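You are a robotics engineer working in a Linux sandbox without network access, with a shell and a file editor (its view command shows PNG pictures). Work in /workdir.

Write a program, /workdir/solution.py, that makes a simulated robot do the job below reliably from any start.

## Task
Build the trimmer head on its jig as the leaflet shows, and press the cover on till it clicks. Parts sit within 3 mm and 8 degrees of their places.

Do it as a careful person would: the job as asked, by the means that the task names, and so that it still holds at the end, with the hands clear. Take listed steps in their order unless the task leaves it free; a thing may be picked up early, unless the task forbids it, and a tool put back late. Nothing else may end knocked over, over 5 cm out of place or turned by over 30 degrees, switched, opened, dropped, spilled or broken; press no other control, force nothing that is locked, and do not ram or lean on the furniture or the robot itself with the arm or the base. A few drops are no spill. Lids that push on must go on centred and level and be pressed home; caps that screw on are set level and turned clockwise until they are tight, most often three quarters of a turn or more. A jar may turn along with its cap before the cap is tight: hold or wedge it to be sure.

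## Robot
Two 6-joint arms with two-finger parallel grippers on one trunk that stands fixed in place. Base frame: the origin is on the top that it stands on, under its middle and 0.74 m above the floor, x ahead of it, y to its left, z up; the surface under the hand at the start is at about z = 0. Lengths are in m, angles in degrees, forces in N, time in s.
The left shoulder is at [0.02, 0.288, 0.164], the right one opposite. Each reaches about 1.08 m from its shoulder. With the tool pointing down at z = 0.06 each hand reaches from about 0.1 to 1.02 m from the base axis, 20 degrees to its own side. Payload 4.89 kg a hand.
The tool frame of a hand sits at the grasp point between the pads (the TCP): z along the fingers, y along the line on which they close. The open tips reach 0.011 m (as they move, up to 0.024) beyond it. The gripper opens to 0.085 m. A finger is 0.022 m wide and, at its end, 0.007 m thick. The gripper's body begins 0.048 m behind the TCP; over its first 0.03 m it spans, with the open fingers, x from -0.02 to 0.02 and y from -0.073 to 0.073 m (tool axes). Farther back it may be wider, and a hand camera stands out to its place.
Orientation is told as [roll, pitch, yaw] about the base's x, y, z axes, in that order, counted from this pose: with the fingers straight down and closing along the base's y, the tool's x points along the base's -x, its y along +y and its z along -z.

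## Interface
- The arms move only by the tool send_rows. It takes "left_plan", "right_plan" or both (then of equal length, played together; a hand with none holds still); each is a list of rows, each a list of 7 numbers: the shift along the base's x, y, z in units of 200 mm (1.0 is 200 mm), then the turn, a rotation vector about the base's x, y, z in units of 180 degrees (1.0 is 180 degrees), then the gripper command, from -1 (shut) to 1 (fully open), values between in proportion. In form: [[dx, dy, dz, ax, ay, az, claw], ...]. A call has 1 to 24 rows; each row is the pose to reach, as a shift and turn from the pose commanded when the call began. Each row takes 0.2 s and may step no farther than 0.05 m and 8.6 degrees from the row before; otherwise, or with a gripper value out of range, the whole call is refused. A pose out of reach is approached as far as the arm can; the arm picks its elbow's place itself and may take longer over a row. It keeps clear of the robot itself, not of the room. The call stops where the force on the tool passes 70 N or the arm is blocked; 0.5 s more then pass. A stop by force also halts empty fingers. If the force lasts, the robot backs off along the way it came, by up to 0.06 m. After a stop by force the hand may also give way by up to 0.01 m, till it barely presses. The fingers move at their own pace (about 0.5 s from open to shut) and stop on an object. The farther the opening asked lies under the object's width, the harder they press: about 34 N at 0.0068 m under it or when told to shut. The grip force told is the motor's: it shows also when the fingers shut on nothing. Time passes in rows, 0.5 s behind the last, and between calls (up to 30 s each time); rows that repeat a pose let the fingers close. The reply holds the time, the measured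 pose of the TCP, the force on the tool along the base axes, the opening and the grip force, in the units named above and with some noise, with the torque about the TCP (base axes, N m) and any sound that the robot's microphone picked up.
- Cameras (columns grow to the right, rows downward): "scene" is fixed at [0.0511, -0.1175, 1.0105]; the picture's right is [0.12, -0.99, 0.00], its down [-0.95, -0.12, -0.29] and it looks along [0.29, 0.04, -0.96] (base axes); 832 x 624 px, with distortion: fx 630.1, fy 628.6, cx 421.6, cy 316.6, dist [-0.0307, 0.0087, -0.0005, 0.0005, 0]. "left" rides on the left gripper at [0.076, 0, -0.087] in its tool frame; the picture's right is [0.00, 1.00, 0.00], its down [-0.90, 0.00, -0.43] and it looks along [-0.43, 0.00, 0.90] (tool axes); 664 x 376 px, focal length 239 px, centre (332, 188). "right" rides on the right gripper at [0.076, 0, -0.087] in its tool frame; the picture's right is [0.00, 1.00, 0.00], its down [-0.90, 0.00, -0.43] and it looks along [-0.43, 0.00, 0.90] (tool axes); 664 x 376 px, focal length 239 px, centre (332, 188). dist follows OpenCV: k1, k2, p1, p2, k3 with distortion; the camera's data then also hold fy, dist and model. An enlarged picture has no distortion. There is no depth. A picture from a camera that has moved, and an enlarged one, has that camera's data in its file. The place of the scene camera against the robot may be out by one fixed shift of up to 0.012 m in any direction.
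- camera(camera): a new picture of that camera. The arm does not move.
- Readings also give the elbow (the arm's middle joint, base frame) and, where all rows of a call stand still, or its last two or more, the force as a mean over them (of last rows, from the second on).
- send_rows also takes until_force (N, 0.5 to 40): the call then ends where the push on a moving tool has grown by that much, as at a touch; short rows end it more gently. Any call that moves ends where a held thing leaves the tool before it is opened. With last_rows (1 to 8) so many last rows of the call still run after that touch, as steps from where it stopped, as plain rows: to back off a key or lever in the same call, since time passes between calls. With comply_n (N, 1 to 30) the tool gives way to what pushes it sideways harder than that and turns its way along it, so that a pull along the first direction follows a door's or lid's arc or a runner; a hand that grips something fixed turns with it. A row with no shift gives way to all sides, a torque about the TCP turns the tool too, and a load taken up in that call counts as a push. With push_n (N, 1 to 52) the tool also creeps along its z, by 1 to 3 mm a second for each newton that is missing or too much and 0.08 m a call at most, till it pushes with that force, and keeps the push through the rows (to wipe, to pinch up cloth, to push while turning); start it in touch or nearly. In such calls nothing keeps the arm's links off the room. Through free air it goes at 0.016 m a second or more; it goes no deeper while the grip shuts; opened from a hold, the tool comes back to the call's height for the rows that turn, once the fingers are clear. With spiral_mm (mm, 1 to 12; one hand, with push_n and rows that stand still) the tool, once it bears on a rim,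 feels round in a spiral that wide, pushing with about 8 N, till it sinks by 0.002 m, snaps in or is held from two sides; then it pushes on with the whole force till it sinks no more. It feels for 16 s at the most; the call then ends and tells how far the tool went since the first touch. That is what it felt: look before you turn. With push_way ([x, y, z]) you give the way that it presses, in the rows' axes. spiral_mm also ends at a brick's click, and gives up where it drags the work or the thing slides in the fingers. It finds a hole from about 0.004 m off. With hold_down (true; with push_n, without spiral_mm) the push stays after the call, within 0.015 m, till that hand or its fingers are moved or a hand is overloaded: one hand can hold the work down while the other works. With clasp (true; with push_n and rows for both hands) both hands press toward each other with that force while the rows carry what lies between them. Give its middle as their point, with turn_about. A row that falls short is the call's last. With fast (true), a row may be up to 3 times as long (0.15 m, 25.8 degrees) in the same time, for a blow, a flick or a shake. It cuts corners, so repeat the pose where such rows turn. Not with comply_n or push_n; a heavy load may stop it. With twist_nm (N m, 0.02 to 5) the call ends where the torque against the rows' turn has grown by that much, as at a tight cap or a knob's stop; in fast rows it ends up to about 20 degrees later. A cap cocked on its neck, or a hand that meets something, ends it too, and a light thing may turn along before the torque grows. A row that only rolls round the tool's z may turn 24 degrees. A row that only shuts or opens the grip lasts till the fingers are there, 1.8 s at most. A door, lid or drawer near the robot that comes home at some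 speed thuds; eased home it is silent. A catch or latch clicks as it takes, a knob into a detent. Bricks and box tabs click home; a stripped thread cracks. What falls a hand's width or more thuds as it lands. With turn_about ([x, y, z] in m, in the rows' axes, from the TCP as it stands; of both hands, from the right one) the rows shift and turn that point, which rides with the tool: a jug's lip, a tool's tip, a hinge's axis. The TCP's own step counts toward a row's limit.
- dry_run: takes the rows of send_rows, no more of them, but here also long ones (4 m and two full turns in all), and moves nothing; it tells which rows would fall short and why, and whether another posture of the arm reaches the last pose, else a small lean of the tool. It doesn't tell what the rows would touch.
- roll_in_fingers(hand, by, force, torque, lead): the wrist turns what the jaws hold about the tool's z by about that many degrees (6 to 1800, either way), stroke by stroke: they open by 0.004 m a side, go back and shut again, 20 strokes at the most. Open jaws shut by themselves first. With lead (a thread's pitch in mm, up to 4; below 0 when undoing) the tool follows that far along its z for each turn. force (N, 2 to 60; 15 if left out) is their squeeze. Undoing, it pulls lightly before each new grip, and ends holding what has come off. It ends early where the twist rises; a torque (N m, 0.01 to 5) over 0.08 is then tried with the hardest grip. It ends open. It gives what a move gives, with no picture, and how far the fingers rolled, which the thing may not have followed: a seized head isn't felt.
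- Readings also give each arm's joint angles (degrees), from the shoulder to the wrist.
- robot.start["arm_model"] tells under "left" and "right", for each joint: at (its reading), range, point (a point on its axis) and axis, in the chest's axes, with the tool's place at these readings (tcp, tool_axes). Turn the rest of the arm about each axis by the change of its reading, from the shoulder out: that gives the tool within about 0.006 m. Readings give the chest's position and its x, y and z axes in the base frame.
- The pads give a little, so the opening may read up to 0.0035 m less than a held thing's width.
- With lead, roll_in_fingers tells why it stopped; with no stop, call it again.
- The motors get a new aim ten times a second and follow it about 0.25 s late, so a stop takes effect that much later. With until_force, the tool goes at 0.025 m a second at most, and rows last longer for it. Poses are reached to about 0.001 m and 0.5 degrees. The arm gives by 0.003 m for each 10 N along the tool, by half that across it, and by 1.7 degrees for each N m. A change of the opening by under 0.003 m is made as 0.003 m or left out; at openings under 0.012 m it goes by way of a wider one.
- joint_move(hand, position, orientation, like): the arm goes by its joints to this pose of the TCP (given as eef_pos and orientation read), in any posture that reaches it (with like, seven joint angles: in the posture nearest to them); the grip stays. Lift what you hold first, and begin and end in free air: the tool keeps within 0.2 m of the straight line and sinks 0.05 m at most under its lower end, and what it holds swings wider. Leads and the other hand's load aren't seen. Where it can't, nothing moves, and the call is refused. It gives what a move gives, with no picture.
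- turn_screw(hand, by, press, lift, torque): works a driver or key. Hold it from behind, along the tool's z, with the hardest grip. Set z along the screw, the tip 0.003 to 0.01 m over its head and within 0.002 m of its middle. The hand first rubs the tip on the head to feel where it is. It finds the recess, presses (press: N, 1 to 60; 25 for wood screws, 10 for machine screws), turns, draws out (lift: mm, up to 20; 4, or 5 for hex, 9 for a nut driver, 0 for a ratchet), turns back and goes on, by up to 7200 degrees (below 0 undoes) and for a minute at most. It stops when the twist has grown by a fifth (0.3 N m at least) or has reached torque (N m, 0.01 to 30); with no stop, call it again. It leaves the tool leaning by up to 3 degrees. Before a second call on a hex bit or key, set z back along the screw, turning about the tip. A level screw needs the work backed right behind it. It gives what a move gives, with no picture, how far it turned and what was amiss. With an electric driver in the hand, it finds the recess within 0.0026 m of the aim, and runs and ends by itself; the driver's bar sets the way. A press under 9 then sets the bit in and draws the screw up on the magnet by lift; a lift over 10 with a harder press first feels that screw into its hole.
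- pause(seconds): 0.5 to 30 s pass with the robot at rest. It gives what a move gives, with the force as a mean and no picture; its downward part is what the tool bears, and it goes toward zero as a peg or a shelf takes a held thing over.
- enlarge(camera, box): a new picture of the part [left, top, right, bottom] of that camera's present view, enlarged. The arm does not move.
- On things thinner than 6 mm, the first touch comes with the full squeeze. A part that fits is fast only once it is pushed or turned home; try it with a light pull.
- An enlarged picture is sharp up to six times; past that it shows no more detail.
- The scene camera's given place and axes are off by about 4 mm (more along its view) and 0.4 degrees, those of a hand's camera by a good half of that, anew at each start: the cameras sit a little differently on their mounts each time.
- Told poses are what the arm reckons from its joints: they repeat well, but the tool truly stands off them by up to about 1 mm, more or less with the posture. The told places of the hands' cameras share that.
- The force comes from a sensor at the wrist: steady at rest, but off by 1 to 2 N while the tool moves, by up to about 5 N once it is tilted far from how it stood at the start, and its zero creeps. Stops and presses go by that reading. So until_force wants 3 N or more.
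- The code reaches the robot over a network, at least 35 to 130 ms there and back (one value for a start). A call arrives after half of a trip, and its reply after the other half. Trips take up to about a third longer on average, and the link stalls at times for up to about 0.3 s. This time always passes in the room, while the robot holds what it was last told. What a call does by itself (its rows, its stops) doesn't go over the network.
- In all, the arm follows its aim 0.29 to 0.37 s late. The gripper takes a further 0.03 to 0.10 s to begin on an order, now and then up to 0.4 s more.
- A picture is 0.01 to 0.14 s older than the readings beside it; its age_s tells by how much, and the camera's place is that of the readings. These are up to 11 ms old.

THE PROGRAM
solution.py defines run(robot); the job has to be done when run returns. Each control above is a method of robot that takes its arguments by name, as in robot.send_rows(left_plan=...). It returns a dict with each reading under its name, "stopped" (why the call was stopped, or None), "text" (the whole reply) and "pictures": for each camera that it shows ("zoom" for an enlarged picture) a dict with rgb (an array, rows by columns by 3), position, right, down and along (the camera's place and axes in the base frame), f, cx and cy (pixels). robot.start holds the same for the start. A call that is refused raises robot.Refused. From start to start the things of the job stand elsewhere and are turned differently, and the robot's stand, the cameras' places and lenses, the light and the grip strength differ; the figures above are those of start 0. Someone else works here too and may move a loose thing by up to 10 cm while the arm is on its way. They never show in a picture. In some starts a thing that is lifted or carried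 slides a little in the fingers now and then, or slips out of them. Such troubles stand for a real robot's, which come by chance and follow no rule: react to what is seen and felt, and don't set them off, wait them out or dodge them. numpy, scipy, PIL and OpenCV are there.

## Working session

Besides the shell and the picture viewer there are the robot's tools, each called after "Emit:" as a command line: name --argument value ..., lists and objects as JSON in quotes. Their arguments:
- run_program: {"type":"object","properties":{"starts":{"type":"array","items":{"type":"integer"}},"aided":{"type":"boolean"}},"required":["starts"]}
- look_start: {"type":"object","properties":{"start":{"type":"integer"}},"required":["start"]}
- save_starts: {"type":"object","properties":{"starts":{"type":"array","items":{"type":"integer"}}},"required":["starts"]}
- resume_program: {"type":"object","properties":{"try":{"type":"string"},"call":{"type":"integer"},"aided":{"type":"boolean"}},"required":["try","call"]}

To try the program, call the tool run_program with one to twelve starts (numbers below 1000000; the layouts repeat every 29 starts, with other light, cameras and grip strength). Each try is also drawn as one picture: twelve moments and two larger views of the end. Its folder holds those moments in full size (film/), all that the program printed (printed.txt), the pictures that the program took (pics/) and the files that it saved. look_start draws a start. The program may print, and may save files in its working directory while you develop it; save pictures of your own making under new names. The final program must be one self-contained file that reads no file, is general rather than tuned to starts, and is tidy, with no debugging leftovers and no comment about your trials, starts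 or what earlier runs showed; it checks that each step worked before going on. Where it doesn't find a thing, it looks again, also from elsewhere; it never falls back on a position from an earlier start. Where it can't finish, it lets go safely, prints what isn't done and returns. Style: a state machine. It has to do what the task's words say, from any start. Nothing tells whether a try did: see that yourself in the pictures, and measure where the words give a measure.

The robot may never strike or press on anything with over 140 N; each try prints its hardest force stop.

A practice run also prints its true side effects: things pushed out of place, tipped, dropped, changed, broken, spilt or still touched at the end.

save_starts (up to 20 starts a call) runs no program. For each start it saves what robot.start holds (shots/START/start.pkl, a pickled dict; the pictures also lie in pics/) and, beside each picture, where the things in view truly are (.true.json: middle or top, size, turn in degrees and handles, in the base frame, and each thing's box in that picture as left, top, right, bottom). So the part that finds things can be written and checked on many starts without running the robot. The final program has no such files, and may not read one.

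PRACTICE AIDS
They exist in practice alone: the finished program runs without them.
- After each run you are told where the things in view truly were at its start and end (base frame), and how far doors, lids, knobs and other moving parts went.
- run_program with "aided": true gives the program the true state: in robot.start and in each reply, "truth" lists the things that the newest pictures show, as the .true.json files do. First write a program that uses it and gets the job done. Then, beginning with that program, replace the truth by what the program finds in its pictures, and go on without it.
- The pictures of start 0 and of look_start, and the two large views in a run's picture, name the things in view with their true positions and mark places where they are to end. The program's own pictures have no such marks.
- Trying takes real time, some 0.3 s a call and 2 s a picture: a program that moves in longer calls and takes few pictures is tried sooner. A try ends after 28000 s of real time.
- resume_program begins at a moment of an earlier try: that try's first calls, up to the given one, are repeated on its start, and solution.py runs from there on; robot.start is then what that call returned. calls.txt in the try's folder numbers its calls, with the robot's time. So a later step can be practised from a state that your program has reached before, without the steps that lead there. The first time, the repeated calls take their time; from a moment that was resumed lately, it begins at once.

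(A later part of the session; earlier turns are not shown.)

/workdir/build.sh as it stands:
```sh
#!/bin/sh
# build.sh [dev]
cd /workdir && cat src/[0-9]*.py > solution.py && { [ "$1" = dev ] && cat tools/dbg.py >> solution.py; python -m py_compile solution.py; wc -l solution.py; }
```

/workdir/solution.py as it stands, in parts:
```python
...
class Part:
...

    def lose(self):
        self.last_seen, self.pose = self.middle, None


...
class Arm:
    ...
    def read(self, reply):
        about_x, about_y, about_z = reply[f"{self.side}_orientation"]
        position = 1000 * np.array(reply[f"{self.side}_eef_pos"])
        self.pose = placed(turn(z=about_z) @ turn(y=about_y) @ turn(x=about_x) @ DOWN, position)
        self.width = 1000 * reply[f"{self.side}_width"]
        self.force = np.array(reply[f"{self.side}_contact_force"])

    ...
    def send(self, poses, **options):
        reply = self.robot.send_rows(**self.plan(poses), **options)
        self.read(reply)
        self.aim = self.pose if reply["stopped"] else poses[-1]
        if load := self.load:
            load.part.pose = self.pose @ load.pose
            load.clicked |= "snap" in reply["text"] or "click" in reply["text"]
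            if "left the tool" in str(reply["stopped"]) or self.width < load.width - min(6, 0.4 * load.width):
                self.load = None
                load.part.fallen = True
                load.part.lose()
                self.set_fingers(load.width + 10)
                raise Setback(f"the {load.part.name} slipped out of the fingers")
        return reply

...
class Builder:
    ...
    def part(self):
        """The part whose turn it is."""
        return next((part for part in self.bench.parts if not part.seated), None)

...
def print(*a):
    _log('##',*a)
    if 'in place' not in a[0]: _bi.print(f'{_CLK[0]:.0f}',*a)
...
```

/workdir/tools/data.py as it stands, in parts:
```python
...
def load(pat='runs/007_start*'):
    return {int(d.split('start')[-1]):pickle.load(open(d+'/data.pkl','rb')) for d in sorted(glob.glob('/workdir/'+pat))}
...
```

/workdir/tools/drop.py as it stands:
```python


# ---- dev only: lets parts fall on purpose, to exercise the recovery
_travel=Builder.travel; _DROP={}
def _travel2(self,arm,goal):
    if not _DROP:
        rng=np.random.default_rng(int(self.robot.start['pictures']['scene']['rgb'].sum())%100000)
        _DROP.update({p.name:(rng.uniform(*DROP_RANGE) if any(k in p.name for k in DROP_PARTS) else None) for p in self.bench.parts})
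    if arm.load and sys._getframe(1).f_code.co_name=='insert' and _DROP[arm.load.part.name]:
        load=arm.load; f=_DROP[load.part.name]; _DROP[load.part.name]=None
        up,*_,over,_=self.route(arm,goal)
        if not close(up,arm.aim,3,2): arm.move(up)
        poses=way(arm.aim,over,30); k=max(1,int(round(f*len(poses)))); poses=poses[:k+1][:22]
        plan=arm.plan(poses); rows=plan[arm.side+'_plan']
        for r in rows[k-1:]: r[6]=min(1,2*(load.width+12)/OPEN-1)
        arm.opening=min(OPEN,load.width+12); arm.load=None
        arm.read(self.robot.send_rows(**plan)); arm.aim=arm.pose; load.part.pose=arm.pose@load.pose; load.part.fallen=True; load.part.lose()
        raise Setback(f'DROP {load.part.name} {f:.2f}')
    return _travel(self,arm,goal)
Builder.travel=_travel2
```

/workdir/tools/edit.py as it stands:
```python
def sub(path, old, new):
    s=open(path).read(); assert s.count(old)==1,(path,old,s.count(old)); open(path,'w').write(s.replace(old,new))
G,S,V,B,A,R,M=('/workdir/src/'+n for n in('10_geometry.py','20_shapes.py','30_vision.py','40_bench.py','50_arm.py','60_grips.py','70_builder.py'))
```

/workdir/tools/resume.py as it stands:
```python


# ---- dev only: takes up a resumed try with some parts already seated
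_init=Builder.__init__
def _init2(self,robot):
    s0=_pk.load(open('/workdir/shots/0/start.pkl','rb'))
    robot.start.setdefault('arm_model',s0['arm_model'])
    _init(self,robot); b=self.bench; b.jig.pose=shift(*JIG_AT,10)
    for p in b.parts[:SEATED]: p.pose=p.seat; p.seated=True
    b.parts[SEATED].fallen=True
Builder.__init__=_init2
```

```bash
cd /workdir && cat > scratch/e.py <<'E'
exec(open('/workdir/tools/edit.py').read())
sub(B,'''    def lose(self):
        self.last_seen, self.pose = self.middle, None
''','''    def lose(self, fallen=False):
        """Forgets its place. A part that goes missing twice may well have fallen over, too."""
        self.fallen = fallen or self.last_seen is not None
        self.last_seen, self.pose = self.middle, None
''')
sub(A,'''                load.part.fallen = True
                load.part.lose()
''','''                load.part.lose(fallen=True)
''')
E
python scratch/e.py; grep -n "fallen" src/*.py tools/drop.py;  ./build.sh dev; cat tools/resume.py >> solution.py; echo "JIG_AT=(375,0); SEATED=1" >> solution.py
```

```text
src/40_bench.py:63:    fallen: bool = False
src/40_bench.py:97:    def lose(self, fallen=False):
src/40_bench.py:98:        """Forgets its place. A part that goes missing twice may well have fallen over, too."""
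src/40_bench.py:99:        self.fallen = fallen or self.last_seen is not None
src/50_arm.py:68:                load.part.lose(fallen=True)
src/70_builder.py:110:        if part.fallen and (propped or not kind.small) and fits[0].score < kind.sure + 0.12:
tools/drop.py:17:        arm.read(self.robot.send_rows(**plan)); arm.aim=arm.pose; load.part.pose=arm.pose@load.pose; load.part.fallen=True; load.part.lose()
1479 solution.py
```

```bash
cd /workdir && sed -i 's/load.part.fallen=True; load.part.lose()/load.part.lose(fallen=True)/' tools/drop.py && grep -c "fallen=True" tools/drop.py
```

```text
1
```

Emit:
resume_program --try "021_start10" --call 83

```text
start 10: the program ran to its end; ended at 541 s after 352 calls; force stops 0; side effects: none; picture: runs/023_start10/film.png
truly, at the start (base frame, m): head housing middle [0.41, 0.155, 0.03], turned -90.0 degrees; line eyelet middle [0.246, 0.089, 0.011], turned -27.0 degrees; line eyelet middle [0.448, 0.243, 0.021], turned -115.0 degrees; feed spring middle [0.269, -0.002, 0.02], turned -12.0 degrees; wound spool middle [0.446, -0.134, 0.028], turned 28.0 degrees; bump knob middle [0.321, -0.273, 0.025], turned 58.0 degrees; head cover middle [0.509, -0.279, 0.02], turned -177.0 degrees; head leaflet middle [0.636, 0.014, 0.133], turned -87.0 degrees; head jig middle [0.375, 0.0, 0.029], turned -90.0 degrees; head kit board middle [0.375, 0.0, 0.009], turned -90.0 degrees
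truly, at the end (base frame, m): head housing middle [0.375, -0.001, 0.058], turned -90.0 degrees; line eyelet middle [0.375, -0.044, 0.063], turned -90.0 degrees; line eyelet middle [0.376, 0.043, 0.063], turned -90.0 degrees; feed spring middle [0.376, 0.0, 0.052], turned -10.0 degrees; wound spool middle [0.376, 0.0, 0.067], turned 28.0 degrees; bump knob middle [0.376, 0.0, 0.088], turned 57.0 degrees; head cover middle [0.375, -0.001, 0.078], turned -177.0 degrees; towel middle [0.338, 0.554, 0.022], its own corners [[0.307, 0.636, 0.003], [0.23, 0.559, 0.008], [0.449, 0.498, 0.003], [0.395, 0.624, 0.021]], 25% lying open
95 leaflet 538 -0.05
175 inspect: the second eyelet is not where it was
236 inspect: the second eyelet is not where it was
325 set_down: the second eyelet slipped out of the fingers
356 set_down: the second eyelet slipped out of the fingers
541 the head is built and its cover has clicked
```

```bash
cd /workdir && awk '$1>=290 && $1<=400' runs/023_start10/log.txt | awk '!/fit#/ || $5>=0.55' | cut -c1-230 | head -90
```

```text
 295.2    l n3  at [239.  118.4  97.8] rv[-0.1 -0.2 -0.1] err[-0.4  0.4 -0.3] w 29.6 F[-0.5 -1.2 -0.1]  
 297.3    l n7  at [202.5 144.5  98.6] rv[10.6 19.6 39.4] err[-0.4  0.2  0.5] w 29.6 F[-0.5 -1.   0. ]  
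 298.7    l n4  at [202.7 144.2  44.8] rv[10.4 19.5 39.8] err[-0.2 -0.1 -0.3] w 29.6 F[-1.5 -0.9  0.7]  
 300.5    l n5 {'until_force': 6} at [203.1 144.4  30.4] rv[10.4 19.5 39.8] err[0.2 0.1 4.3] w 29.6 F[-0.9 -1.3  0.6] stopped in row 5 (left hand): the force on the tool changed by as much as was asked; the commanded pose now lies
 301.8    l n2  at [203.  144.4  30.7] rv[10.4 19.5 39.8] err[-0.1  0.   0.3] w 39.6 F[-1.9 -0.8  1.6]  
 302.6    l n1  at [202.9 144.2  60.7] rv[10.3 19.4 39.9] err[-0.2 -0.2  0.3] w 40.0 F[-0.6 -0.6 -0.2]  
 302.6 INSPECT second eyelet left cpu 149
 303.5    l n1  at [202.8 144.3  91. ] rv[10.4 19.5 39.8] err[-0.2 -0.  -0.1] w 40.0 F[-1.4 -1.2  0. ]  
 306.0    l n9  at [200.3 149.8  93.9] rv[ 0.1 -0.  -0.1] err[ 0.1 -0.2  0.1] w 40.0 F[-0.5 -0.9  0.5]  
 307.4    l n2  at [200.3 149.8  93.9] rv[0.1 0.  0. ] err[ 0.  -0.1  0.1] w 85.3 F[-0.6 -0.9  0.4]  
 307.4    fit#159 find eyelet 0.84 mid[199.8 147.7   5.9] lean 90.2 yaw -84.5 d[ 0.5 -2.3 -5.1]
 307.4 GRASP second eyelet left cpu 149
 307.4    grips [(1.1, 'STAND_UP', 40, '[218.4 145.6  24.9] rv[ 3.  54.9 -5.8]'), (1.7, 'STAND_UP', 40, '[186.8 149.1  28.2] rv[ -1.9 -35.   -6.1]')]
 310.4    l n2  at [200.3 149.8  93.9] rv[0.1 0.  0. ] err[ 0.  -0.1  0.1] w 40.4 F[-0.3 -0.9  0.6]  
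 313.1    l n10  at [218.9 145.9  81.7] rv[ 3.  54.5 -5.9] err[ 0.5  0.3 -0.3] w 40.8 F[-2.3 -1.9 -0.2]  
 313.1    fit#160 track eyelet 0.78 mid[200.3 147.9   5.8] lean 91.0 yaw -159.0 d[ 0.5  0.2 -0.1]
 314.1    l n1  at [218.9 145.9  81.6] rv[ 3.  55.  -5.8] err[ 0.   0.1 -0.3] w 40.8 F[-2.2 -1.9 -0.2]  
 317.7    l n15 {'until_force': 6} at [218.9 145.9  25.1] rv[ 3.  55.  -5.8] err[0.  0.1 0.3] w 40.4 F[-2.  -2.2  0.3]  
 317.7    fit#161 track eyelet 0.80 mid[200.3 147.8   5.6] lean 90.0 yaw -99.2 d[-0.  -0.1 -0.1]
 319.3    l n2  at [218.9 145.9  25.1] rv[ 3.1 55.  -5.9] err[0.  0.1 0.3] w 20.0 F[-2.  -2.5  0.6]  
 319.3 SET_DOWN second eyelet left cpu 150
 319.3    unreachable [180.5 149.9  29.7] rv[  0.3 -34.9   0. ] left hand would fall short: row 3 (row 3: the arm would meet the robot's body; short by 0.012 m and 0.0 degrees; no clear posture reaches the last pose from here; it 
 320.9    l n3  at [218.9 146.1 104. ] rv[ 3.  55.  -5.8] err[0.  0.3 0.4] w 20.0 F[-1.7 -2.1 -0.2]  
 324.6    l n2  at [190.7 127.  103.8] rv[  1.3 -10.4  -2. ] err[0. 0. 0.] w 30.0 F[ 0.4 -1.   0.4]  
 324.6    l n13  at [190.7 127.  103.8] rv[  1.3 -10.4  -2. ] err[10.2  7.1  0.2] w 30.0 F[ 0.4 -1.   0.4]  
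 324.6 ## set_down: the second eyelet slipped out of the fingers
 324.6 RECOVER second eyelet left cpu 151
 325.5    l n1  at [190.7 127.  103.8] rv[  1.3 -10.4  -2. ] err[0. 0. 0.] w 30.0 F[ 0.4 -1.1  0.3]  
 325.5 SEARCH second eyelet left cpu 151
 328.4    l n11  at [394.1 191.2 420.5] rv[ 0.1 11.  -0. ] err[-0.3  0.4 -0.6] w 30.0 F[-0.8 -1.3  0.3]  
 329.9    l n2  at [394.1 191.2 420.6] rv[ 0.1 11.  -0. ] err[-0.2  0.2 -0.3] w 85.3 F[-0.7 -1.2  0.1]  
 332.2    r n8  at [ 391.3 -191.1  422.5] rv[ 0.1 11.1 -0. ] err[-0.5 -0.3 -0.2] w 85.3 F[ 0.3  0.  -0.5]  
 332.2    fit#162 find eyelet 0.82 mid[202.1 206.1   5.4] lean 89.8 yaw 135.2 d[-0.7  0.5 -5.6]
 332.2 INSPECT second eyelet left cpu 151
 335.2    r n8  at [ 380.  -400.   329.6] rv[0.  0.1 0. ] err[ 0.   0.  -0.4] w 85.3 F[ 0.4 -0.3 -0.3]  
 338.1    l n11  at [203.4 203.2  90.7] rv[-0.1  0.   0. ] err[-0.5 -0.2  0.3] w 85.3 F[-0.4 -0.5  0.6]  
 338.1    fit#163 find eyelet 0.71 mid[202.2 205.6   5.6] lean 88.7 yaw 39.6 d[ 2.7 -0.4 -5.4]
 338.1 GRASP second eyelet left cpu 152
 338.1    grips [(1.6, 'STAND_UP', 40, '[214.1 220.   24.6] rv[-24.2  51.3  46.5]'), (2.1, 'STAND_UP', 40, '[193.9 195.5  27.8] rv[ 15.4 -32.7  49. ]')]
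 338.1    unreachable [214.1 220.   24.6] rv[-24.2  51.3  46.5] left hand would fall short: row 2 (row 2: the arm would meet the robot's body; short by 0.001 m and 3.0 degrees; another posture of the arm reaches the last pose)
 341.3    l n2  at [203.5 203.2  90.7] rv[-0.1  0.1  0. ] err[-0.2 -0.2  0.2] w 40.0 F[-0.2 -0.6  0.5]  
 344.2    l n11  at [194.2 195.5  84.7] rv[ 15.4 -32.9  48.9] err[ 0.3  0.  -0.2] w 40.0 F[ 1.2 -0.7  0.7]  
 344.2    fit#164 track eyelet 0.84 mid[201.8 205.5   5.9] lean 89.8 yaw 44.6 d[-0.4 -0.1  0.3]
 345.1    l n1  at [194.2 195.5  84.7] rv[ 15.4 -32.8  48.8] err[ 0.7  0.1 -0.1] w 40.0 F[ 1.3 -0.5  0.8]  
 348.8    l n15 {'until_force': 6} at [193.1 195.1  28.1] rv[ 15.4 -32.9  48.8] err[-0.4 -0.3 -0. ] w 40.0 F[ 1.4 -0.7  0.9]  
 348.8    fit#165 track eyelet 0.81 mid[201.8 205.    5.6] lean 90.0 yaw -44.8 d[-0.  -0.5 -0.2]
 350.3    l n2  at [193.2 195.   28.2] rv[ 15.6 -32.4  48.7] err[-0.3 -0.4  0.1] w 20.0 F[ 1.6 -1.   0.8]  
 350.3 SET_DOWN second eyelet left cpu 153
 351.9    l n3  at [193.6 195.2 103. ] rv[ 15.7 -32.4  48.7] err[ 0.1 -0.2  0.4] w 20.0 F[ 1.4 -1.1  0.2]  
 356.3    l n2  at [218.5 181.7 102.3] rv[ 2.3 43.9  6.9] err[ 0.1 -0.1  0.2] w 30.0 F[-1.8 -1.6 -0.1]  
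 356.3    l n14  at [218.5 181.7 102.3] rv[ 2.3 43.9  6.9] err[-4.   1.7 -0.3] w 30.0 F[-1.8 -1.6 -0.1]  
 356.3 ## set_down: the second eyelet slipped out of the fingers
 356.3 RECOVER second eyelet left cpu 153
 357.2    l n1  at [218.5 181.7 102.3] rv[ 2.3 43.9  6.9] err[ 0.1 -0.1  0.2] w 30.0 F[-1.9 -1.7 -0.1]  
 357.2 SEARCH second eyelet left cpu 153
 360.1    l n11  at [394.5 191.2 420.5] rv[-0.  11.   0.2] err[ 0.1  0.4 -0.6] w 30.0 F[-0.6 -0.9  0.2]  
 361.6    l n2  at [394.5 191.1 420.4] rv[ 0.  11.  -0.2] err[ 0.   0.1 -0.5] w 85.3 F[-1.1 -0.7  0.1]  
 363.9    r n8  at [ 391.2 -190.6  422.8] rv[ 0.2 10.9  0.1] err[-0.6  0.2  0.1] w 85.3 F[ 0.4 -0.3 -0.2]  
 363.9    fit#166 find eyelet 0.83 mid[158.4 253.    5.7] lean 89.3 yaw 85.5 d[-1.3  0.3 -5.3]
 363.9 INSPECT second eyelet left cpu 154
 367.1    r n8  at [ 380.4 -399.6  329.6] rv[-0.2  0.3  0.2] err[ 0.4  0.4 -0.4] w 85.3 F[ 0.3 -0.7 -0.8]  
 370.0    l n11  at [191.6 195.7  90.5] rv[ 0.2 -0.1 -0.1] err[-0.4 -0.3 -0.2] w 85.3 F[-0.1 -0.6  0.4]  
 370.0    fit#167 find eyelet 0.68 mid[158.3 252.9   5.2] lean 88.6 yaw 4.6 d[ 1.3  1.8 -5.8]
 370.0 GRASP second eyelet left cpu 155
 370.0    grips [(2.9, 'STAND_UP', 40, '[153.6 240.7  27.2] rv[ 21.  -30.6  66.6]'), (3.4, 'STAND_UP', 40, '[151.5 235.5  23.9] rv[  52.7   36.2 -101.3]')]
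 373.1    l n2  at [191.7 195.7  90.5] rv[ 0.2 -0.1 -0.1] err[-0.2 -0.2 -0.1] w 40.4 F[ 0.  -0.5  0.4]  
 376.4    l n13  at [153.9 240.8  85.1] rv[ 21.  -30.7  66.8] err[0.3 0.1 0.2] w 40.4 F[ 1.5 -0.8  0.7]  
 376.4    fit#168 track eyelet 0.87 mid[157.7 252.4   5.8] lean 89.9 yaw 1.2 d[-0.6 -0.5  0.6]
 377.3    l n1  at [152.6 239.8  85.1] rv[ 21.  -30.7  66.8] err[-0.3 -0.4  0.2] w 40.4 F[ 1.3 -1.2  0.7]  
 381.0    l n15 {'until_force': 6} at [153.2 239.7  28.1] rv[ 21.  -30.7  66.8] err[ 0.3 -0.5  0.3] w 40.4 F[ 1.3 -0.9  0.8]  
 381.0    fit#169 track eyelet 0.83 mid[157.5 252.1   5.6] lean 90.0 yaw -101.8 d[-0.1 -0.3 -0.2]
 382.3    l n2  at [153.1 239.8  28.1] rv[ 20.9 -30.8  66.3] err[ 0.2 -0.4  0.3] w 20.0 F[ 1.2 -0.8  1.2]  
 382.3 SET_DOWN second eyelet left cpu 156
 383.9    l n3  at [152.5 240.5 102.7] rv[ 20.9 -30.8  66.2] err[-0.4  0.3  0. ] w 20.0 F[ 1.  -0.4  0.1]  
 387.5    l n15  at [222.8 180.4 102.7] rv[-0.8 55.   0.2] err[0.3 0.2 0. ] w 20.0 F[-1.9 -1.9 -0.1]  
 389.2    l n5  at [222.6 180.5  39.4] rv[-0.6 54.9 -0.2] err[0.1 0.3 0.3] w 20.0 F[-1.7 -1.8  0.4]  
 390.9    l n5 {'until_force': 6} at [222.6 180.4  24.6] rv[-0.5 55.  -0.3] err[0.1 0.2 4.5] w 20.0 F[-1.3 -1.5  1.2] stopped in row 5 (left hand): the force on the tool changed by as much as was asked; the commanded pose now lies
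 392.2    l n2  at [222.6 180.4  24.6] rv[-0.6 55.  -0.2] err[0. 0. 0.] w 30.0 F[-1.5 -1.7  0.3]  
 393.1    l n1  at [222.5 180.4  57.5] rv[-0.6 54.8 -0.2] err[-0.1  0.   0.1] w 30.0 F[-1.4 -1.9 -0.4]  
 393.1 INSPECT second eyelet left cpu 156
 393.9    l n1  at [222.2 180.4  86.2] rv[-0.6 54.8 -0.2] err[-0.4  0.  -0.1] w 30.0 F[-2.  -1.8 -0.6]  
 396.6    l n10  at [200.2 180.1  96.5] rv[-0.2 -0.   0.1] err[ 0.1 -0.2 -0. ] w 30.0 F[ 0.4 -0.6  0.3]  
 398.1    l n2  at [200.3 180.1  96.5] rv[-0.2  0.   0. ] err[ 0.2 -0.1 -0. ] w 85.3 F[ 0.5 -0.5  0.2]  
 398.1    fit#170 find eyelet 0.79 mid[199.8 180.3  11.6] lean 0.1 yaw 180.0 d[-0.5  0.   0.6]
 398.1 GRASP second eyelet left cpu 156
 398.1    grips [(1.1, 'FIT', 30, '[199.8 180.3  31.1] rv[-0. -0. 90.]'), (1.1, 'FIT', 30, '[199.8 180.3  31.1] rv[  0.  -0. -90.]')]
```

```bash
cd /workdir && for d in runs/01[4-9]* runs/02*; do [ -f $d/log.txt ] && awk -v d=$d '/grips \[/{g=$0} /SET_DOWN/{ split(g,a,"\x27"); s=$0; p=a[2]; n=$3" "$4; getline; res="ok"; while($0!~/INSPECT|RECOVER/ && (getline)>0){ if($0~/##/) res=$0}; print d, n, p, res }' $d/log.txt; done | awk '{k=($3=="eyelet"?"eyelet":$2)" "$4$5; print}' | cut -c6-120 | awk '{print}' | grep -E "eyelet" | sort | awk '{ if ($0 ~ /slipped/) print; else c[$4]++ } END{for(k in c) print k, c[k], "ok"}'
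```

```text
014_start0 second eyelet stand up  171.7 ## set_down: the second eyelet slipped out of the fingers
014_start12 first eyelet stand up  179.6 ## set_down: the first eyelet slipped out of the fingers
015_start0 second eyelet MOVE  255.2 ## set_down: the second eyelet slipped out of the fingers
021_start17 first eyelet MOVE  117.5 ## set_down: the first eyelet slipped out of the fingers
023_start10 second eyelet STAND_UP  324.6 ## set_down: the second eyelet slipped out of the fingers
023_start10 second eyelet STAND_UP  356.3 ## set_down: the second eyelet slipped out of the fingers
FIT 1 ok
STAND_UP 13 ok
stand 9 ok
MOVE 10 ok
move 3 ok
```

```bash
cd /workdir && ./build.sh && rm -rf old/src_024 && cp -r src old/src_024 && awk 'length>120{print FILENAME": "FNR}' solution.py; python -m pyflakes solution.py 2>&1 | head; grep -n -i -E "trial|start [0-9]|debug|earlier|open\(|pickle|truth|TODO" solution.py; python - <<'E'
import ast,re
src=open('/workdir/solution.py').read(); t=ast.parse(src)
names=set()
for n in ast.walk(t):
    if isinstance(n,(ast.FunctionDef,ast.ClassDef)): names.add(n.name)
for n in t.body:
    if isinstance(n,ast.Assign):
        for x in ast.walk(n.targets[0]):
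            if isinstance(x,ast.Name): names.add(x.id)
    if isinstance(n,(ast.Import,ast.ImportFrom)):
        for a in n.names: names.add(a.asname or a.name)
print([n for n in names if len(re.findall(r'\b'+n+r'\b',src))<2])
E
md5sum solution.py; cat src/10_geometry.py
```

```text
1416 solution.py
python3.13: No module named pyflakes
['release', 'search', 'check', 'recover', 'inspect', 'press', 'grasp']
f5f42cdfb4d7d4266a653877cd1ee9a5  solution.py
# ---------------------------------------------------------------- geometry
# Lengths are in mm, angles in degrees, forces in N; poses are 4 x 4 matrices.

UP = np.array([0.0, 0.0, 1.0])
LEVEL = np.eye(4)
DOWN = np.diag([-1.0, 1.0, -1.0, 1.0])      # the tool pointing down, its camera toward the robot


def shift(x=0.0, y=0.0, z=0.0):
    return placed(LEVEL, (x, y, z))


def turn(x=0.0, y=0.0, z=0.0):
    """The pose that turns by this rotation vector."""
    pose = np.eye(4)
    pose[:3, :3] = Rotation.from_rotvec([x, y, z], degrees=True).as_matrix()
    return pose


def about(point, motion):
    """The same motion, but with this point for its pivot."""
    return shift(*point) @ motion @ shift(*-np.asarray(point))


def placed(orientation, position):
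    pose = orientation.copy()
    pose[:3, 3] = position
    return pose


def raised(pose, height):
    """The pose, lifted to this height if it is lower."""
    return shift(z=max(0, height - pose[2, 3])) @ pose


def apply(pose, points):
    return np.asarray(points, float) @ pose[:3, :3].T + pose[:3, 3]


def unit(vectors):
    return vectors / (norm(vectors, axis=-1, keepdims=True) + 1e-12)


def rotation_between(start, end):
    """The rotation vector, in the outer frame, that turns one pose into the other."""
    return Rotation.from_matrix(end[:3, :3] @ start[:3, :3].T).as_rotvec(degrees=True)


def distance(start, end):
    return norm(end[:3, 3] - start[:3, 3])


def angle(start, end):
    return norm(rotation_between(start, end))


def close(start, end, far, turned):
    return distance(start, end) < far and angle(start, end) < turned


def between(start, end, share):
    return placed(turn(*share * rotation_between(start, end)) @ start,
                  start[:3, 3] + share * (end[:3, 3] - start[:3, 3]))


def way(start, end, step, turn_step=7.5):
    """The poses along the straight way to the end, no more than a step apart."""
    count = int(max(distance(start, end) / step, angle(start, end) / turn_step)) + 1
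    return [between(start, end, (index + 1) / count) for index in range(count)]


def swing(start, end):
    """The shortest turn that takes one direction to the other."""
    axis = np.cross(start, end)
    return turn(*unit(axis) * np.degrees(np.arctan2(norm(axis), np.dot(start, end))))


def lean(pose):
    """The angle between a pose's z axis and the way up."""
    return np.degrees(np.arccos(np.clip(pose[2, 2], -1, 1)))


def heading(direction):
    return np.degrees(np.arctan2(direction[1], direction[0]))


def yaw(tool):
    """How far the line on which the fingers close is turned from its rest."""
    return heading(np.cross(tool[:3, 1], UP))
```

Emit:
run_program --starts '[200,201,202,203,204,205,206,207,208,209,210,211]'

```text
start 200: the program ran to its end; ended at 270 s after 220 calls; force stops 0; side effects: none; picture: runs/024_start200/film.png
truly, at the start (base frame, m): head housing middle [0.465, 0.168, 0.03], turned 87.0 degrees; line eyelet middle [0.31, 0.288, 0.021], turned 162.0 degrees; line eyelet middle [0.298, 0.096, 0.021], turned 22.0 degrees; feed spring middle [0.231, -0.07, 0.01], turned -91.0 degrees; wound spool middle [0.477, -0.13, 0.028], turned 73.0 degrees; bump knob middle [0.288, -0.186, 0.025], turned 171.0 degrees; head cover middle [0.43, -0.295, 0.023], turned -111.0 degrees; head leaflet middle [0.646, -0.001, 0.133], turned -88.0 degrees; head jig middle [0.375, 0.0, 0.029], turned -90.0 degrees; head kit board middle [0.375, 0.0, 0.009], turned -90.0 degrees
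truly, at the end (base frame, m): head housing middle [0.375, 0.0, 0.058], turned 90.0 degrees; line eyelet middle [0.376, -0.044, 0.063], turned 91.0 degrees; line eyelet middle [0.376, 0.043, 0.063], turned 91.0 degrees; wound spool middle [0.375, 0.0, 0.067], turned 75.0 degrees; bump knob middle [0.375, 0.0, 0.088], turned 173.0 degrees; head cover middle [0.375, 0.0, 0.078], turned -110.0 degrees; towel middle [0.338, 0.554, 0.022], its own corners [[0.307, 0.636, 0.003], [0.23, 0.559, 0.008], [0.449, 0.498, 0.003], [0.395, 0.624, 0.021]], 25% lying open
grasp: the housing has been moved
inspect: the housing is not where it was
the housing is in place
the first eyelet is in place
the second eyelet is in place
the spring is in place
the spool is in place
the knob is in place
the cover is in place
the head is built and its cover has clicked

start 201: the program ran to its end; ended at 246 s after 203 calls; force stops 0; side effects: none; picture: runs/024_start201/film.png
truly, at the start (base frame, m): head housing middle [0.47, 0.153, 0.03], turned 176.0 degrees; line eyelet middle [0.372, 0.22, 0.021], turned 58.0 degrees; line eyelet middle [0.305, 0.228, 0.021], turned 42.0 degrees; feed spring middle [0.243, -0.097, 0.01], turned -58.0 degrees; wound spool middle [0.425, -0.14, 0.028], turned -90.0 degrees; bump knob middle [0.316, -0.194, 0.025], turned -139.0 degrees; head cover middle [0.43, -0.315, 0.023], turned 170.0 degrees; head leaflet middle [0.641, 0.0, 0.133], turned -92.0 degrees
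truly, at the end (base frame, m): head housing middle [0.375, 0.0, 0.058], turned 90.0 degrees; line eyelet middle [0.375, -0.044, 0.063], turned 90.0 degrees; bump knob middle [0.375, 0.0, 0.088], turned -133.0 degrees; head cover middle [0.375, 0.0, 0.078], turned 171.0 degrees; towel middle [0.338, 0.554, 0.022], its own corners [[0.307, 0.636, 0.003], [0.23, 0.559, 0.008], [0.449, 0.498, 0.003], [0.395, 0.624, 0.021]], 25% lying open
the housing is in place
the first eyelet is in place
the second eyelet is in place
the spring is in place
the spool is in place
grasp: the knob has been moved
inspect: the knob is not where it was
the knob is in place
the cover is in place
the head is built and its cover has clicked

start 202: the program ran to its end; ended at 242 s after 208 calls; force stops 0; side effects: none; picture: runs/024_start202/film.png
truly, at the start (base frame, m): head housing middle [0.476, 0.25, 0.03], turned -83.0 degrees; line eyelet middle [0.31, 0.189, 0.021], turned 140.0 degrees; line eyelet middle [0.347, 0.339, 0.021], turned 45.0 degrees; feed spring middle [0.236, 0.068, 0.01], turned -178.0 degrees; wound spool middle [0.461, -0.112, 0.028], turned 14.0 degrees; bump knob middle [0.322, -0.089, 0.025], turned 25.0 degrees; head cover middle [0.468, -0.249, 0.019], turned 147.0 degrees; head leaflet middle [0.645, 0.1, 0.133], turned -90.0 degrees; head jig middle [0.375, 0.1, 0.029], turned -90.0 degrees
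truly, at the end (base frame, m): head housing middle [0.375, 0.1, 0.058], turned -90.0 degrees; line eyelet middle [0.376, 0.056, 0.063], turned 91.0 degrees; wound spool middle [0.375, 0.1, 0.067], turned 15.0 degrees; bump knob middle [0.375, 0.1, 0.088], turned -15.0 degrees; head cover middle [0.375, 0.1, 0.078], turned 147.0 degrees; towel middle [0.338, 0.654, 0.022], its own corners [[0.307, 0.736, 0.003], [0.23, 0.659, 0.008], [0.449, 0.598, 0.003], [0.395, 0.724, 0.021]], 25% lying open; head jig middle [0.375, 0.1, 0.029], turned -90.0 degrees; head kit board middle [0.375, 0.1, 0.009], turned -90.0 degrees
the housing is in place
the first eyelet is in place
the second eyelet is in place
the spring is in place
the spool is in place
grasp: the knob has been moved
inspect: the knob is not where it was
the knob is in place
the cover is in place
the head is built and its cover has clicked

start 203: the program ran to its end; ended at 236 s after 205 calls; force stops 0; side effects: none; picture: runs/024_start203/film.png
truly, at the start (base frame, m): head housing middle [0.445, 0.158, 0.03], turned -134.0 degrees; line eyelet middle [0.325, 0.238, 0.021], turned -4.0 degrees; line eyelet middle [0.219, 0.075, 0.011], turned -155.0 degrees; feed spring middle [0.24, -0.066, 0.01], turned 6.0 degrees; wound spool middle [0.481, -0.147, 0.028], turned 61.0 degrees; bump knob middle [0.318, -0.285, 0.025], turned -78.0 degrees; head cover middle [0.437, -0.318, 0.023], turned 165.0 degrees; head leaflet middle [0.645, 0.0, 0.133], turned -90.0 degrees; head jig middle [0.375, 0.0, 0.029], turned -90.0 degrees; head kit board middle [0.375, 0.0, 0.009], turned -90.0 degrees
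truly, at the end (base frame, m): head housing middle [0.375, 0.0, 0.058], turned -90.0 degrees; line eyelet middle [0.375, -0.044, 0.063], turned -90.0 degrees; wound spool middle [0.376, 0.0, 0.067], turned 62.0 degrees; bump knob middle [0.376, 0.0, 0.088], turned -78.0 degrees; head cover middle [0.375, 0.0, 0.078], turned 165.0 degrees; towel middle [0.338, 0.554, 0.022], its own corners [[0.307, 0.636, 0.003], [0.23, 0.559, 0.008], [0.449, 0.498, 0.003], [0.395, 0.624, 0.021]], 25% lying open
the housing is in place
the first eyelet is in place
the second eyelet is in place
the spring is in place
the spool is in place
the knob is in place
insert: the cover slipped out of the fingers
the cover is in place
the head is built and its cover has clicked

start 204: the program ran to its end; ended at 301 s after 256 calls; force stops 0; side effects: none; picture: runs/024_start204/film.png
truly, at the start (base frame, m): head housing middle [0.406, 0.196, 0.03], turned -101.0 degrees; line eyelet middle [0.227, 0.121, 0.021], turned -24.0 degrees; line eyelet middle [0.314, 0.326, 0.021], turned -162.0 degrees; feed spring middle [0.166, -0.064, 0.01], turned 115.0 degrees; wound spool middle [0.375, -0.09, 0.028], turned -90.0 degrees; bump knob middle [0.306, -0.188, 0.025], turned 178.0 degrees; head cover middle [0.377, -0.299, 0.02], turned 71.0 degrees; head leaflet middle [0.597, 0.012, 0.133], turned -88.0 degrees; head jig middle [0.325, 0.05, 0.029], turned -90.0 degrees; head kit board middle [0.325, 0.05, 0.009], turned -90.0 degrees; towel middle [0.288, 0.604, 0.022], its own corners [[0.257, 0.686, 0.003], [0.18, 0.609, 0.008], [0.399, 0.548, 0.003], [0.345, 0.674, 0.021]], 25% lying open
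truly, at the end (base frame, m): head housing middle [0.325, 0.05, 0.058], turned -89.0 degrees; line eyelet middle [0.326, 0.006, 0.063], turned -90.0 degrees; wound spool middle [0.326, 0.05, 0.067], turned -92.0 degrees; bump knob middle [0.326, 0.05, 0.088], turned 178.0 degrees; head cover middle [0.325, 0.05, 0.078], turned 73.0 degrees; towel middle [0.288, 0.604, 0.022], its own corners [[0.257, 0.686, 0.003], [0.18, 0.609, 0.008], [0.399, 0.548, 0.003], [0.345, 0.674, 0.021]], 25% lying open
insert: the housing slipped out of the fingers
the housing is in place
the first eyelet is in place
the second eyelet is in place
the spring is in place
insert: the spool slipped out of the fingers
the spool is in place
the knob is in place
insert: the cover slipped out of the fingers
the cover is in place
the head is built and its cover has clicked

start 205: the program ran to its end; ended at 219 s after 181 calls; force stops 0; side effects: none; picture: runs/024_start205/film.png
truly, at the start (base frame, m): head housing middle [0.405, 0.238, 0.03], turned -80.0 degrees; line eyelet middle [0.242, 0.129, 0.011], turned -165.0 degrees; line eyelet middle [0.361, 0.328, 0.021], turned -141.0 degrees; feed spring middle [0.228, -0.079, 0.01], turned 1.0 degrees; wound spool middle [0.425, -0.09, 0.028], turned -90.0 degrees; bump knob middle [0.333, -0.248, 0.025], turned -94.0 degrees; head cover middle [0.473, -0.246, 0.021], turned 68.0 degrees; head leaflet middle [0.635, 0.084, 0.133], turned -91.0 degrees; head jig middle [0.375, 0.05, 0.029], turned -90.0 degrees; head kit board middle [0.375, 0.05, 0.009], turned -90.0 degrees
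truly, at the end (base frame, m): head housing middle [0.376, 0.05, 0.058], turned -90.0 degrees; line eyelet middle [0.376, 0.007, 0.063], turned -90.0 degrees; wound spool middle [0.375, 0.051, 0.067], turned -89.0 degrees; bump knob middle [0.375, 0.051, 0.088], turned -93.0 degrees; head cover middle [0.376, 0.05, 0.078], turned 84.0 degrees; towel middle [0.338, 0.604, 0.022], its own corners [[0.307, 0.686, 0.003], [0.23, 0.609, 0.008], [0.449, 0.548, 0.003], [0.395, 0.674, 0.021]], 25% lying open
the housing is in place
the first eyelet is in place
the second eyelet is in place
the spring is in place
the spool is in place
the knob is in place
the cover is in place
the head is built and its cover has clicked

start 206: the program ran to its end; ended at 255 s after 214 calls; force stops 0; side effects: none; picture: runs/024_start206/film.png
truly, at the start (base frame, m): head housing middle [0.41, 0.205, 0.03], turned -90.0 degrees; line eyelet middle [0.399, 0.279, 0.021], turned 13.0 degrees; line eyelet middle [0.259, 0.148, 0.021], turned -72.0 degrees; feed spring middle [0.239, 0.046, 0.01], turned 34.0 degrees; wound spool middle [0.425, -0.09, 0.028], turned -90.0 degrees; bump knob middle [0.315, -0.165, 0.025], turned -90.0 degrees; head cover middle [0.521, -0.235, 0.019], turned 7.0 degrees; head leaflet middle [0.616, 0.096, 0.133], turned -88.0 degrees; head jig middle [0.375, 0.05, 0.029], turned -90.0 degrees; head kit board middle [0.375, 0.05, 0.009], turned -90.0 degrees
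truly, at the end (base frame, m): head housing middle [0.375, 0.051, 0.058], turned -90.0 degrees; line eyelet middle [0.376, 0.007, 0.063], turned 90.0 degrees; wound spool middle [0.375, 0.051, 0.067], turned -90.0 degrees; bump knob middle [0.376, 0.051, 0.088], turned -88.0 degrees; head cover middle [0.375, 0.051, 0.078], turned 7.0 degrees; towel middle [0.338, 0.604, 0.022], its own corners [[0.307, 0.686, 0.003], [0.23, 0.609, 0.008], [0.449, 0.548, 0.003], [0.395, 0.674, 0.021]], 25% lying open
the housing is in place
the first eyelet is in place
the second eyelet is in place
the spring is in place
the spool is in place
grasp: the knob has been moved
inspect: the knob is not where it was
the knob is in place
the cover is in place
the head is built and its cover has clicked

start 207: the program ran to its end; ended at 213 s after 182 calls; force stops 0; side effects: none; picture: runs/024_start207/film.png
truly, at the start (base frame, m): head housing middle [0.36, 0.155, 0.03], turned -90.0 degrees; line eyelet middle [0.265, 0.098, 0.021], turned -131.0 degrees; line eyelet middle [0.316, 0.233, 0.021], turned 39.0 degrees; feed spring middle [0.186, 0.037, 0.01], turned -154.0 degrees; wound spool middle [0.343, -0.211, 0.028], turned 17.0 degrees; bump knob middle [0.178, -0.18, 0.015], turned 149.0 degrees; head cover middle [0.376, -0.342, 0.021], turned -165.0 degrees; head leaflet middle [0.583, 0.013, 0.133], turned -95.0 degrees; head jig middle [0.325, 0.0, 0.029], turned -90.0 degrees; head kit board middle [0.325, 0.0, 0.009], turned -90.0 degrees
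truly, at the end (base frame, m): head housing middle [0.325, 0.0, 0.058], turned -90.0 degrees; line eyelet middle [0.325, -0.044, 0.063], turned 90.0 degrees; bump knob middle [0.325, 0.0, 0.088], turned 147.0 degrees; head cover middle [0.325, 0.0, 0.078], turned -165.0 degrees; towel middle [0.288, 0.554, 0.022], its own corners [[0.257, 0.636, 0.003], [0.18, 0.559, 0.008], [0.399, 0.498, 0.003], [0.345, 0.624, 0.021]], 25% lying open
the housing is in place
the first eyelet is in place
the second eyelet is in place
the spring is in place
the spool is in place
the knob is in place
the cover is in place
the head is built and its cover has clicked

start 208: the program ran to its end; ended at 217 s after 187 calls; force stops 0; side effects: none; picture: runs/024_start208/film.png
truly, at the start (base frame, m): head housing middle [0.457, 0.248, 0.03], turned -6.0 degrees; line eyelet middle [0.22, 0.104, 0.011], turned -61.0 degrees; line eyelet middle [0.317, 0.215, 0.021], turned 19.0 degrees; feed spring middle [0.281, -0.034, 0.02], turned -56.0 degrees; wound spool middle [0.475, -0.109, 0.028], turned 152.0 degrees; bump knob middle [0.332, -0.236, 0.025], turned -47.0 degrees; head cover middle [0.494, -0.286, 0.019], turned -34.0 degrees; head leaflet middle [0.644, 0.086, 0.133], turned -90.0 degrees; head jig middle [0.375, 0.05, 0.029], turned -90.0 degrees; head kit board middle [0.375, 0.05, 0.009], turned -90.0 degrees
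truly, at the end (base frame, m): head housing middle [0.376, 0.05, 0.058], turned -90.0 degrees; line eyelet middle [0.376, 0.007, 0.063], turned 90.0 degrees; wound spool middle [0.376, 0.05, 0.067], turned 153.0 degrees; bump knob middle [0.376, 0.051, 0.088], turned -46.0 degrees; head cover middle [0.376, 0.05, 0.078], turned -33.0 degrees; towel middle [0.338, 0.604, 0.022], its own corners [[0.307, 0.686, 0.003], [0.23, 0.609, 0.008], [0.449, 0.548, 0.003], [0.395, 0.674, 0.021]], 25% lying open
the housing is in place
the first eyelet is in place
the second eyelet is in place
the spring is in place
the spool is in place
the knob is in place
the cover is in place
the head is built and its cover has clicked

start 209: the program ran to its end; ended at 216 s after 182 calls; force stops 0; side effects: none; picture: runs/024_start209/film.png
truly, at the start (base frame, m): head housing middle [0.429, 0.096, 0.03], turned 15.0 degrees; line eyelet middle [0.41, 0.191, 0.021], turned 88.0 degrees; line eyelet middle [0.362, 0.23, 0.021], turned 41.0 degrees; feed spring middle [0.244, -0.024, 0.01], turned 136.0 degrees; wound spool middle [0.439, -0.202, 0.028], turned 89.0 degrees; bump knob middle [0.387, -0.306, 0.025], turned 51.0 degrees; head cover middle [0.498, -0.385, 0.019], turned 83.0 degrees; head leaflet middle [0.622, 0.064, 0.133], turned -90.0 degrees; head jig middle [0.375, -0.05, 0.029], turned -90.0 degrees; head kit board middle [0.375, -0.05, 0.009], turned -90.0 degrees
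truly, at the end (base frame, m): head housing middle [0.376, -0.05, 0.058], turned 90.0 degrees; line eyelet middle [0.376, -0.007, 0.063], turned 90.0 degrees; line eyelet middle [0.376, -0.094, 0.063], turned 90.0 degrees; wound spool middle [0.376, -0.05, 0.067], turned 90.0 degrees; bump knob middle [0.376, -0.05, 0.088], turned 52.0 degrees; head cover middle [0.376, -0.05, 0.078], turned 85.0 degrees; towel middle [0.338, 0.504, 0.022], its own corners [[0.307, 0.586, 0.003], [0.23, 0.509, 0.008], [0.449, 0.448, 0.003], [0.395, 0.574, 0.021]], 25% lying open
the housing is in place
the first eyelet is in place
the second eyelet is in place
the spring is in place
the spool is in place
the knob is in place
the cover is in place
the head is built and its cover has clicked

start 210: the program ran to its end; ended at 269 s after 229 calls; force stops 0; side effects: none; picture: runs/024_start210/film.png
truly, at the start (base frame, m): head housing middle [0.44, 0.265, 0.03], turned -81.0 degrees; line eyelet middle [0.36, 0.307, 0.021], turned -134.0 degrees; line eyelet middle [0.304, 0.246, 0.021], turned -127.0 degrees; feed spring middle [0.224, -0.076, 0.01], turned 24.0 degrees; wound spool middle [0.425, -0.09, 0.028], turned -90.0 degrees; bump knob middle [0.315, -0.165, 0.025], turned -90.0 degrees; head cover middle [0.436, -0.246, 0.023], turned -100.0 degrees; head leaflet middle [0.629, 0.106, 0.133], turned -85.0 degrees; head jig middle [0.375, 0.05, 0.029], turned -90.0 degrees; head kit board middle [0.375, 0.05, 0.009], turned -90.0 degrees
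truly, at the end (base frame, m): head housing middle [0.375, 0.05, 0.058], turned -90.0 degrees; line eyelet middle [0.375, 0.007, 0.063], turned -89.0 degrees; wound spool middle [0.375, 0.051, 0.067], turned -91.0 degrees; bump knob middle [0.375, 0.051, 0.088], turned -91.0 degrees; head cover middle [0.375, 0.05, 0.078], turned -106.0 degrees; towel middle [0.338, 0.604, 0.022], its own corners [[0.307, 0.686, 0.003], [0.23, 0.609, 0.008], [0.449, 0.548, 0.003], [0.395, 0.674, 0.021]], 25% lying open
insert: the housing slipped out of the fingers
the housing is in place
the first eyelet is in place
the second eyelet is in place
the spring is in place
the spool is in place
the knob is in place
insert: the cover slipped out of the fingers
the cover is in place
the head is built and its cover has clicked

start 211: the program ran to its end; ended at 215 s after 186 calls; force stops 0; side effects: none; picture: runs/024_start211/film.png
truly, at the start (base frame, m): head housing middle [0.476, 0.241, 0.03], turned -21.0 degrees; line eyelet middle [0.24, 0.145, 0.011], turned -96.0 degrees; line eyelet middle [0.345, 0.195, 0.021], turned 25.0 degrees; feed spring middle [0.286, -0.107, 0.02], turned -177.0 degrees; wound spool middle [0.425, -0.09, 0.028], turned -90.0 degrees; bump knob middle [0.315, -0.165, 0.025], turned -90.0 degrees; head cover middle [0.46, -0.247, 0.022], turned 37.0 degrees; head leaflet middle [0.65, 0.025, 0.133], turned -90.0 degrees; head jig middle [0.375, 0.05, 0.029], turned -90.0 degrees
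truly, at the end (base frame, m): head housing middle [0.375, 0.05, 0.058], turned -90.0 degrees; line eyelet middle [0.376, 0.094, 0.063], turned -90.0 degrees; line eyelet middle [0.375, 0.007, 0.063], turned 90.0 degrees; bump knob middle [0.375, 0.051, 0.088], turned -90.0 degrees; head cover middle [0.375, 0.05, 0.078], turned 52.0 degrees; towel middle [0.338, 0.604, 0.022], its own corners [[0.307, 0.686, 0.003], [0.23, 0.609, 0.008], [0.449, 0.548, 0.003], [0.395, 0.674, 0.021]], 25% lying open
the housing is in place
the first eyelet is in place
the second eyelet is in place
the spring is in place
the spool is in place
the knob is in place
the cover is in place
the head is built and its cover has clicked
```

```bash
cd /workdir && ls runs/024_start200 runs/024_start200/pics | head -80 | tr '\n' ' '; head -5 runs/024_start200/calls.txt; cat runs/024_start200/pics/$(ls runs/024_start200/pics | grep zoom.json | head -1)
```

```text
runs/024_start200: calls.txt film film.png pics printed.txt solution.py  runs/024_start200/pics: 000_left.json 000_left.png 000_right.json 000_right.png 000_scene.json 000_scene.png 001_left.json 001_left.png 002_right.json 002_right.png 007_zoom.json 007_zoom.png 011_zoom.json 011_zoom.png 012_zoom.json 012_zoom.png 013_zoom.json 013_zoom.png 014_zoom.json 014_zoom.png 015_zoom.json 015_zoom.png 016_zoom.json 016_zoom.png 017_zoom.json 017_zoom.png 018_zoom.json 018_zoom.png 019_zoom.json 019_zoom.png 020_zoom.json 020_zoom.png 021_zoom.json 021_zoom.png 022_zoom.json 022_zoom.png 023_zoom.json 023_zoom.png 028_zoom.json 028_zoom.png 029_zoom.json 029_zoom.png 033_zoom.json 033_zoom.png 038_zoom.json 038_zoom.png 045_zoom.json 045_zoom.png 046_zoom.json 046_zoom.png 047_zoom.json 047_zoom.png 051_zoom.json 051_zoom.png 056_zoom.json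 056_zoom.png 059_zoom.json 059_zoom.png 064_zoom.json 064_zoom.png 065_zoom.json 065_zoom.png 074_zoom.json 074_zoom.png 076_zoom.json 076_zoom.png 081_zoom.json 081_zoom.png 085_zoom.json 085_zoom.png 090_zoom.json 1 0.1 s camera
2 0.2 s camera
3 1.4 s send_rows
4 2.3 s send_rows
5 2.4 s dry_run
{"position": [0.3349, 0.1903, 0.5193], "right": [0.0011, 1.0, -0.0008], "down": [0.9679, -0.0009, 0.2514], "along": [0.2514, -0.001, -0.9679], "f": 515.9, "cx": 333.1, "cy": 10.8, "age_s": 0.135}
```

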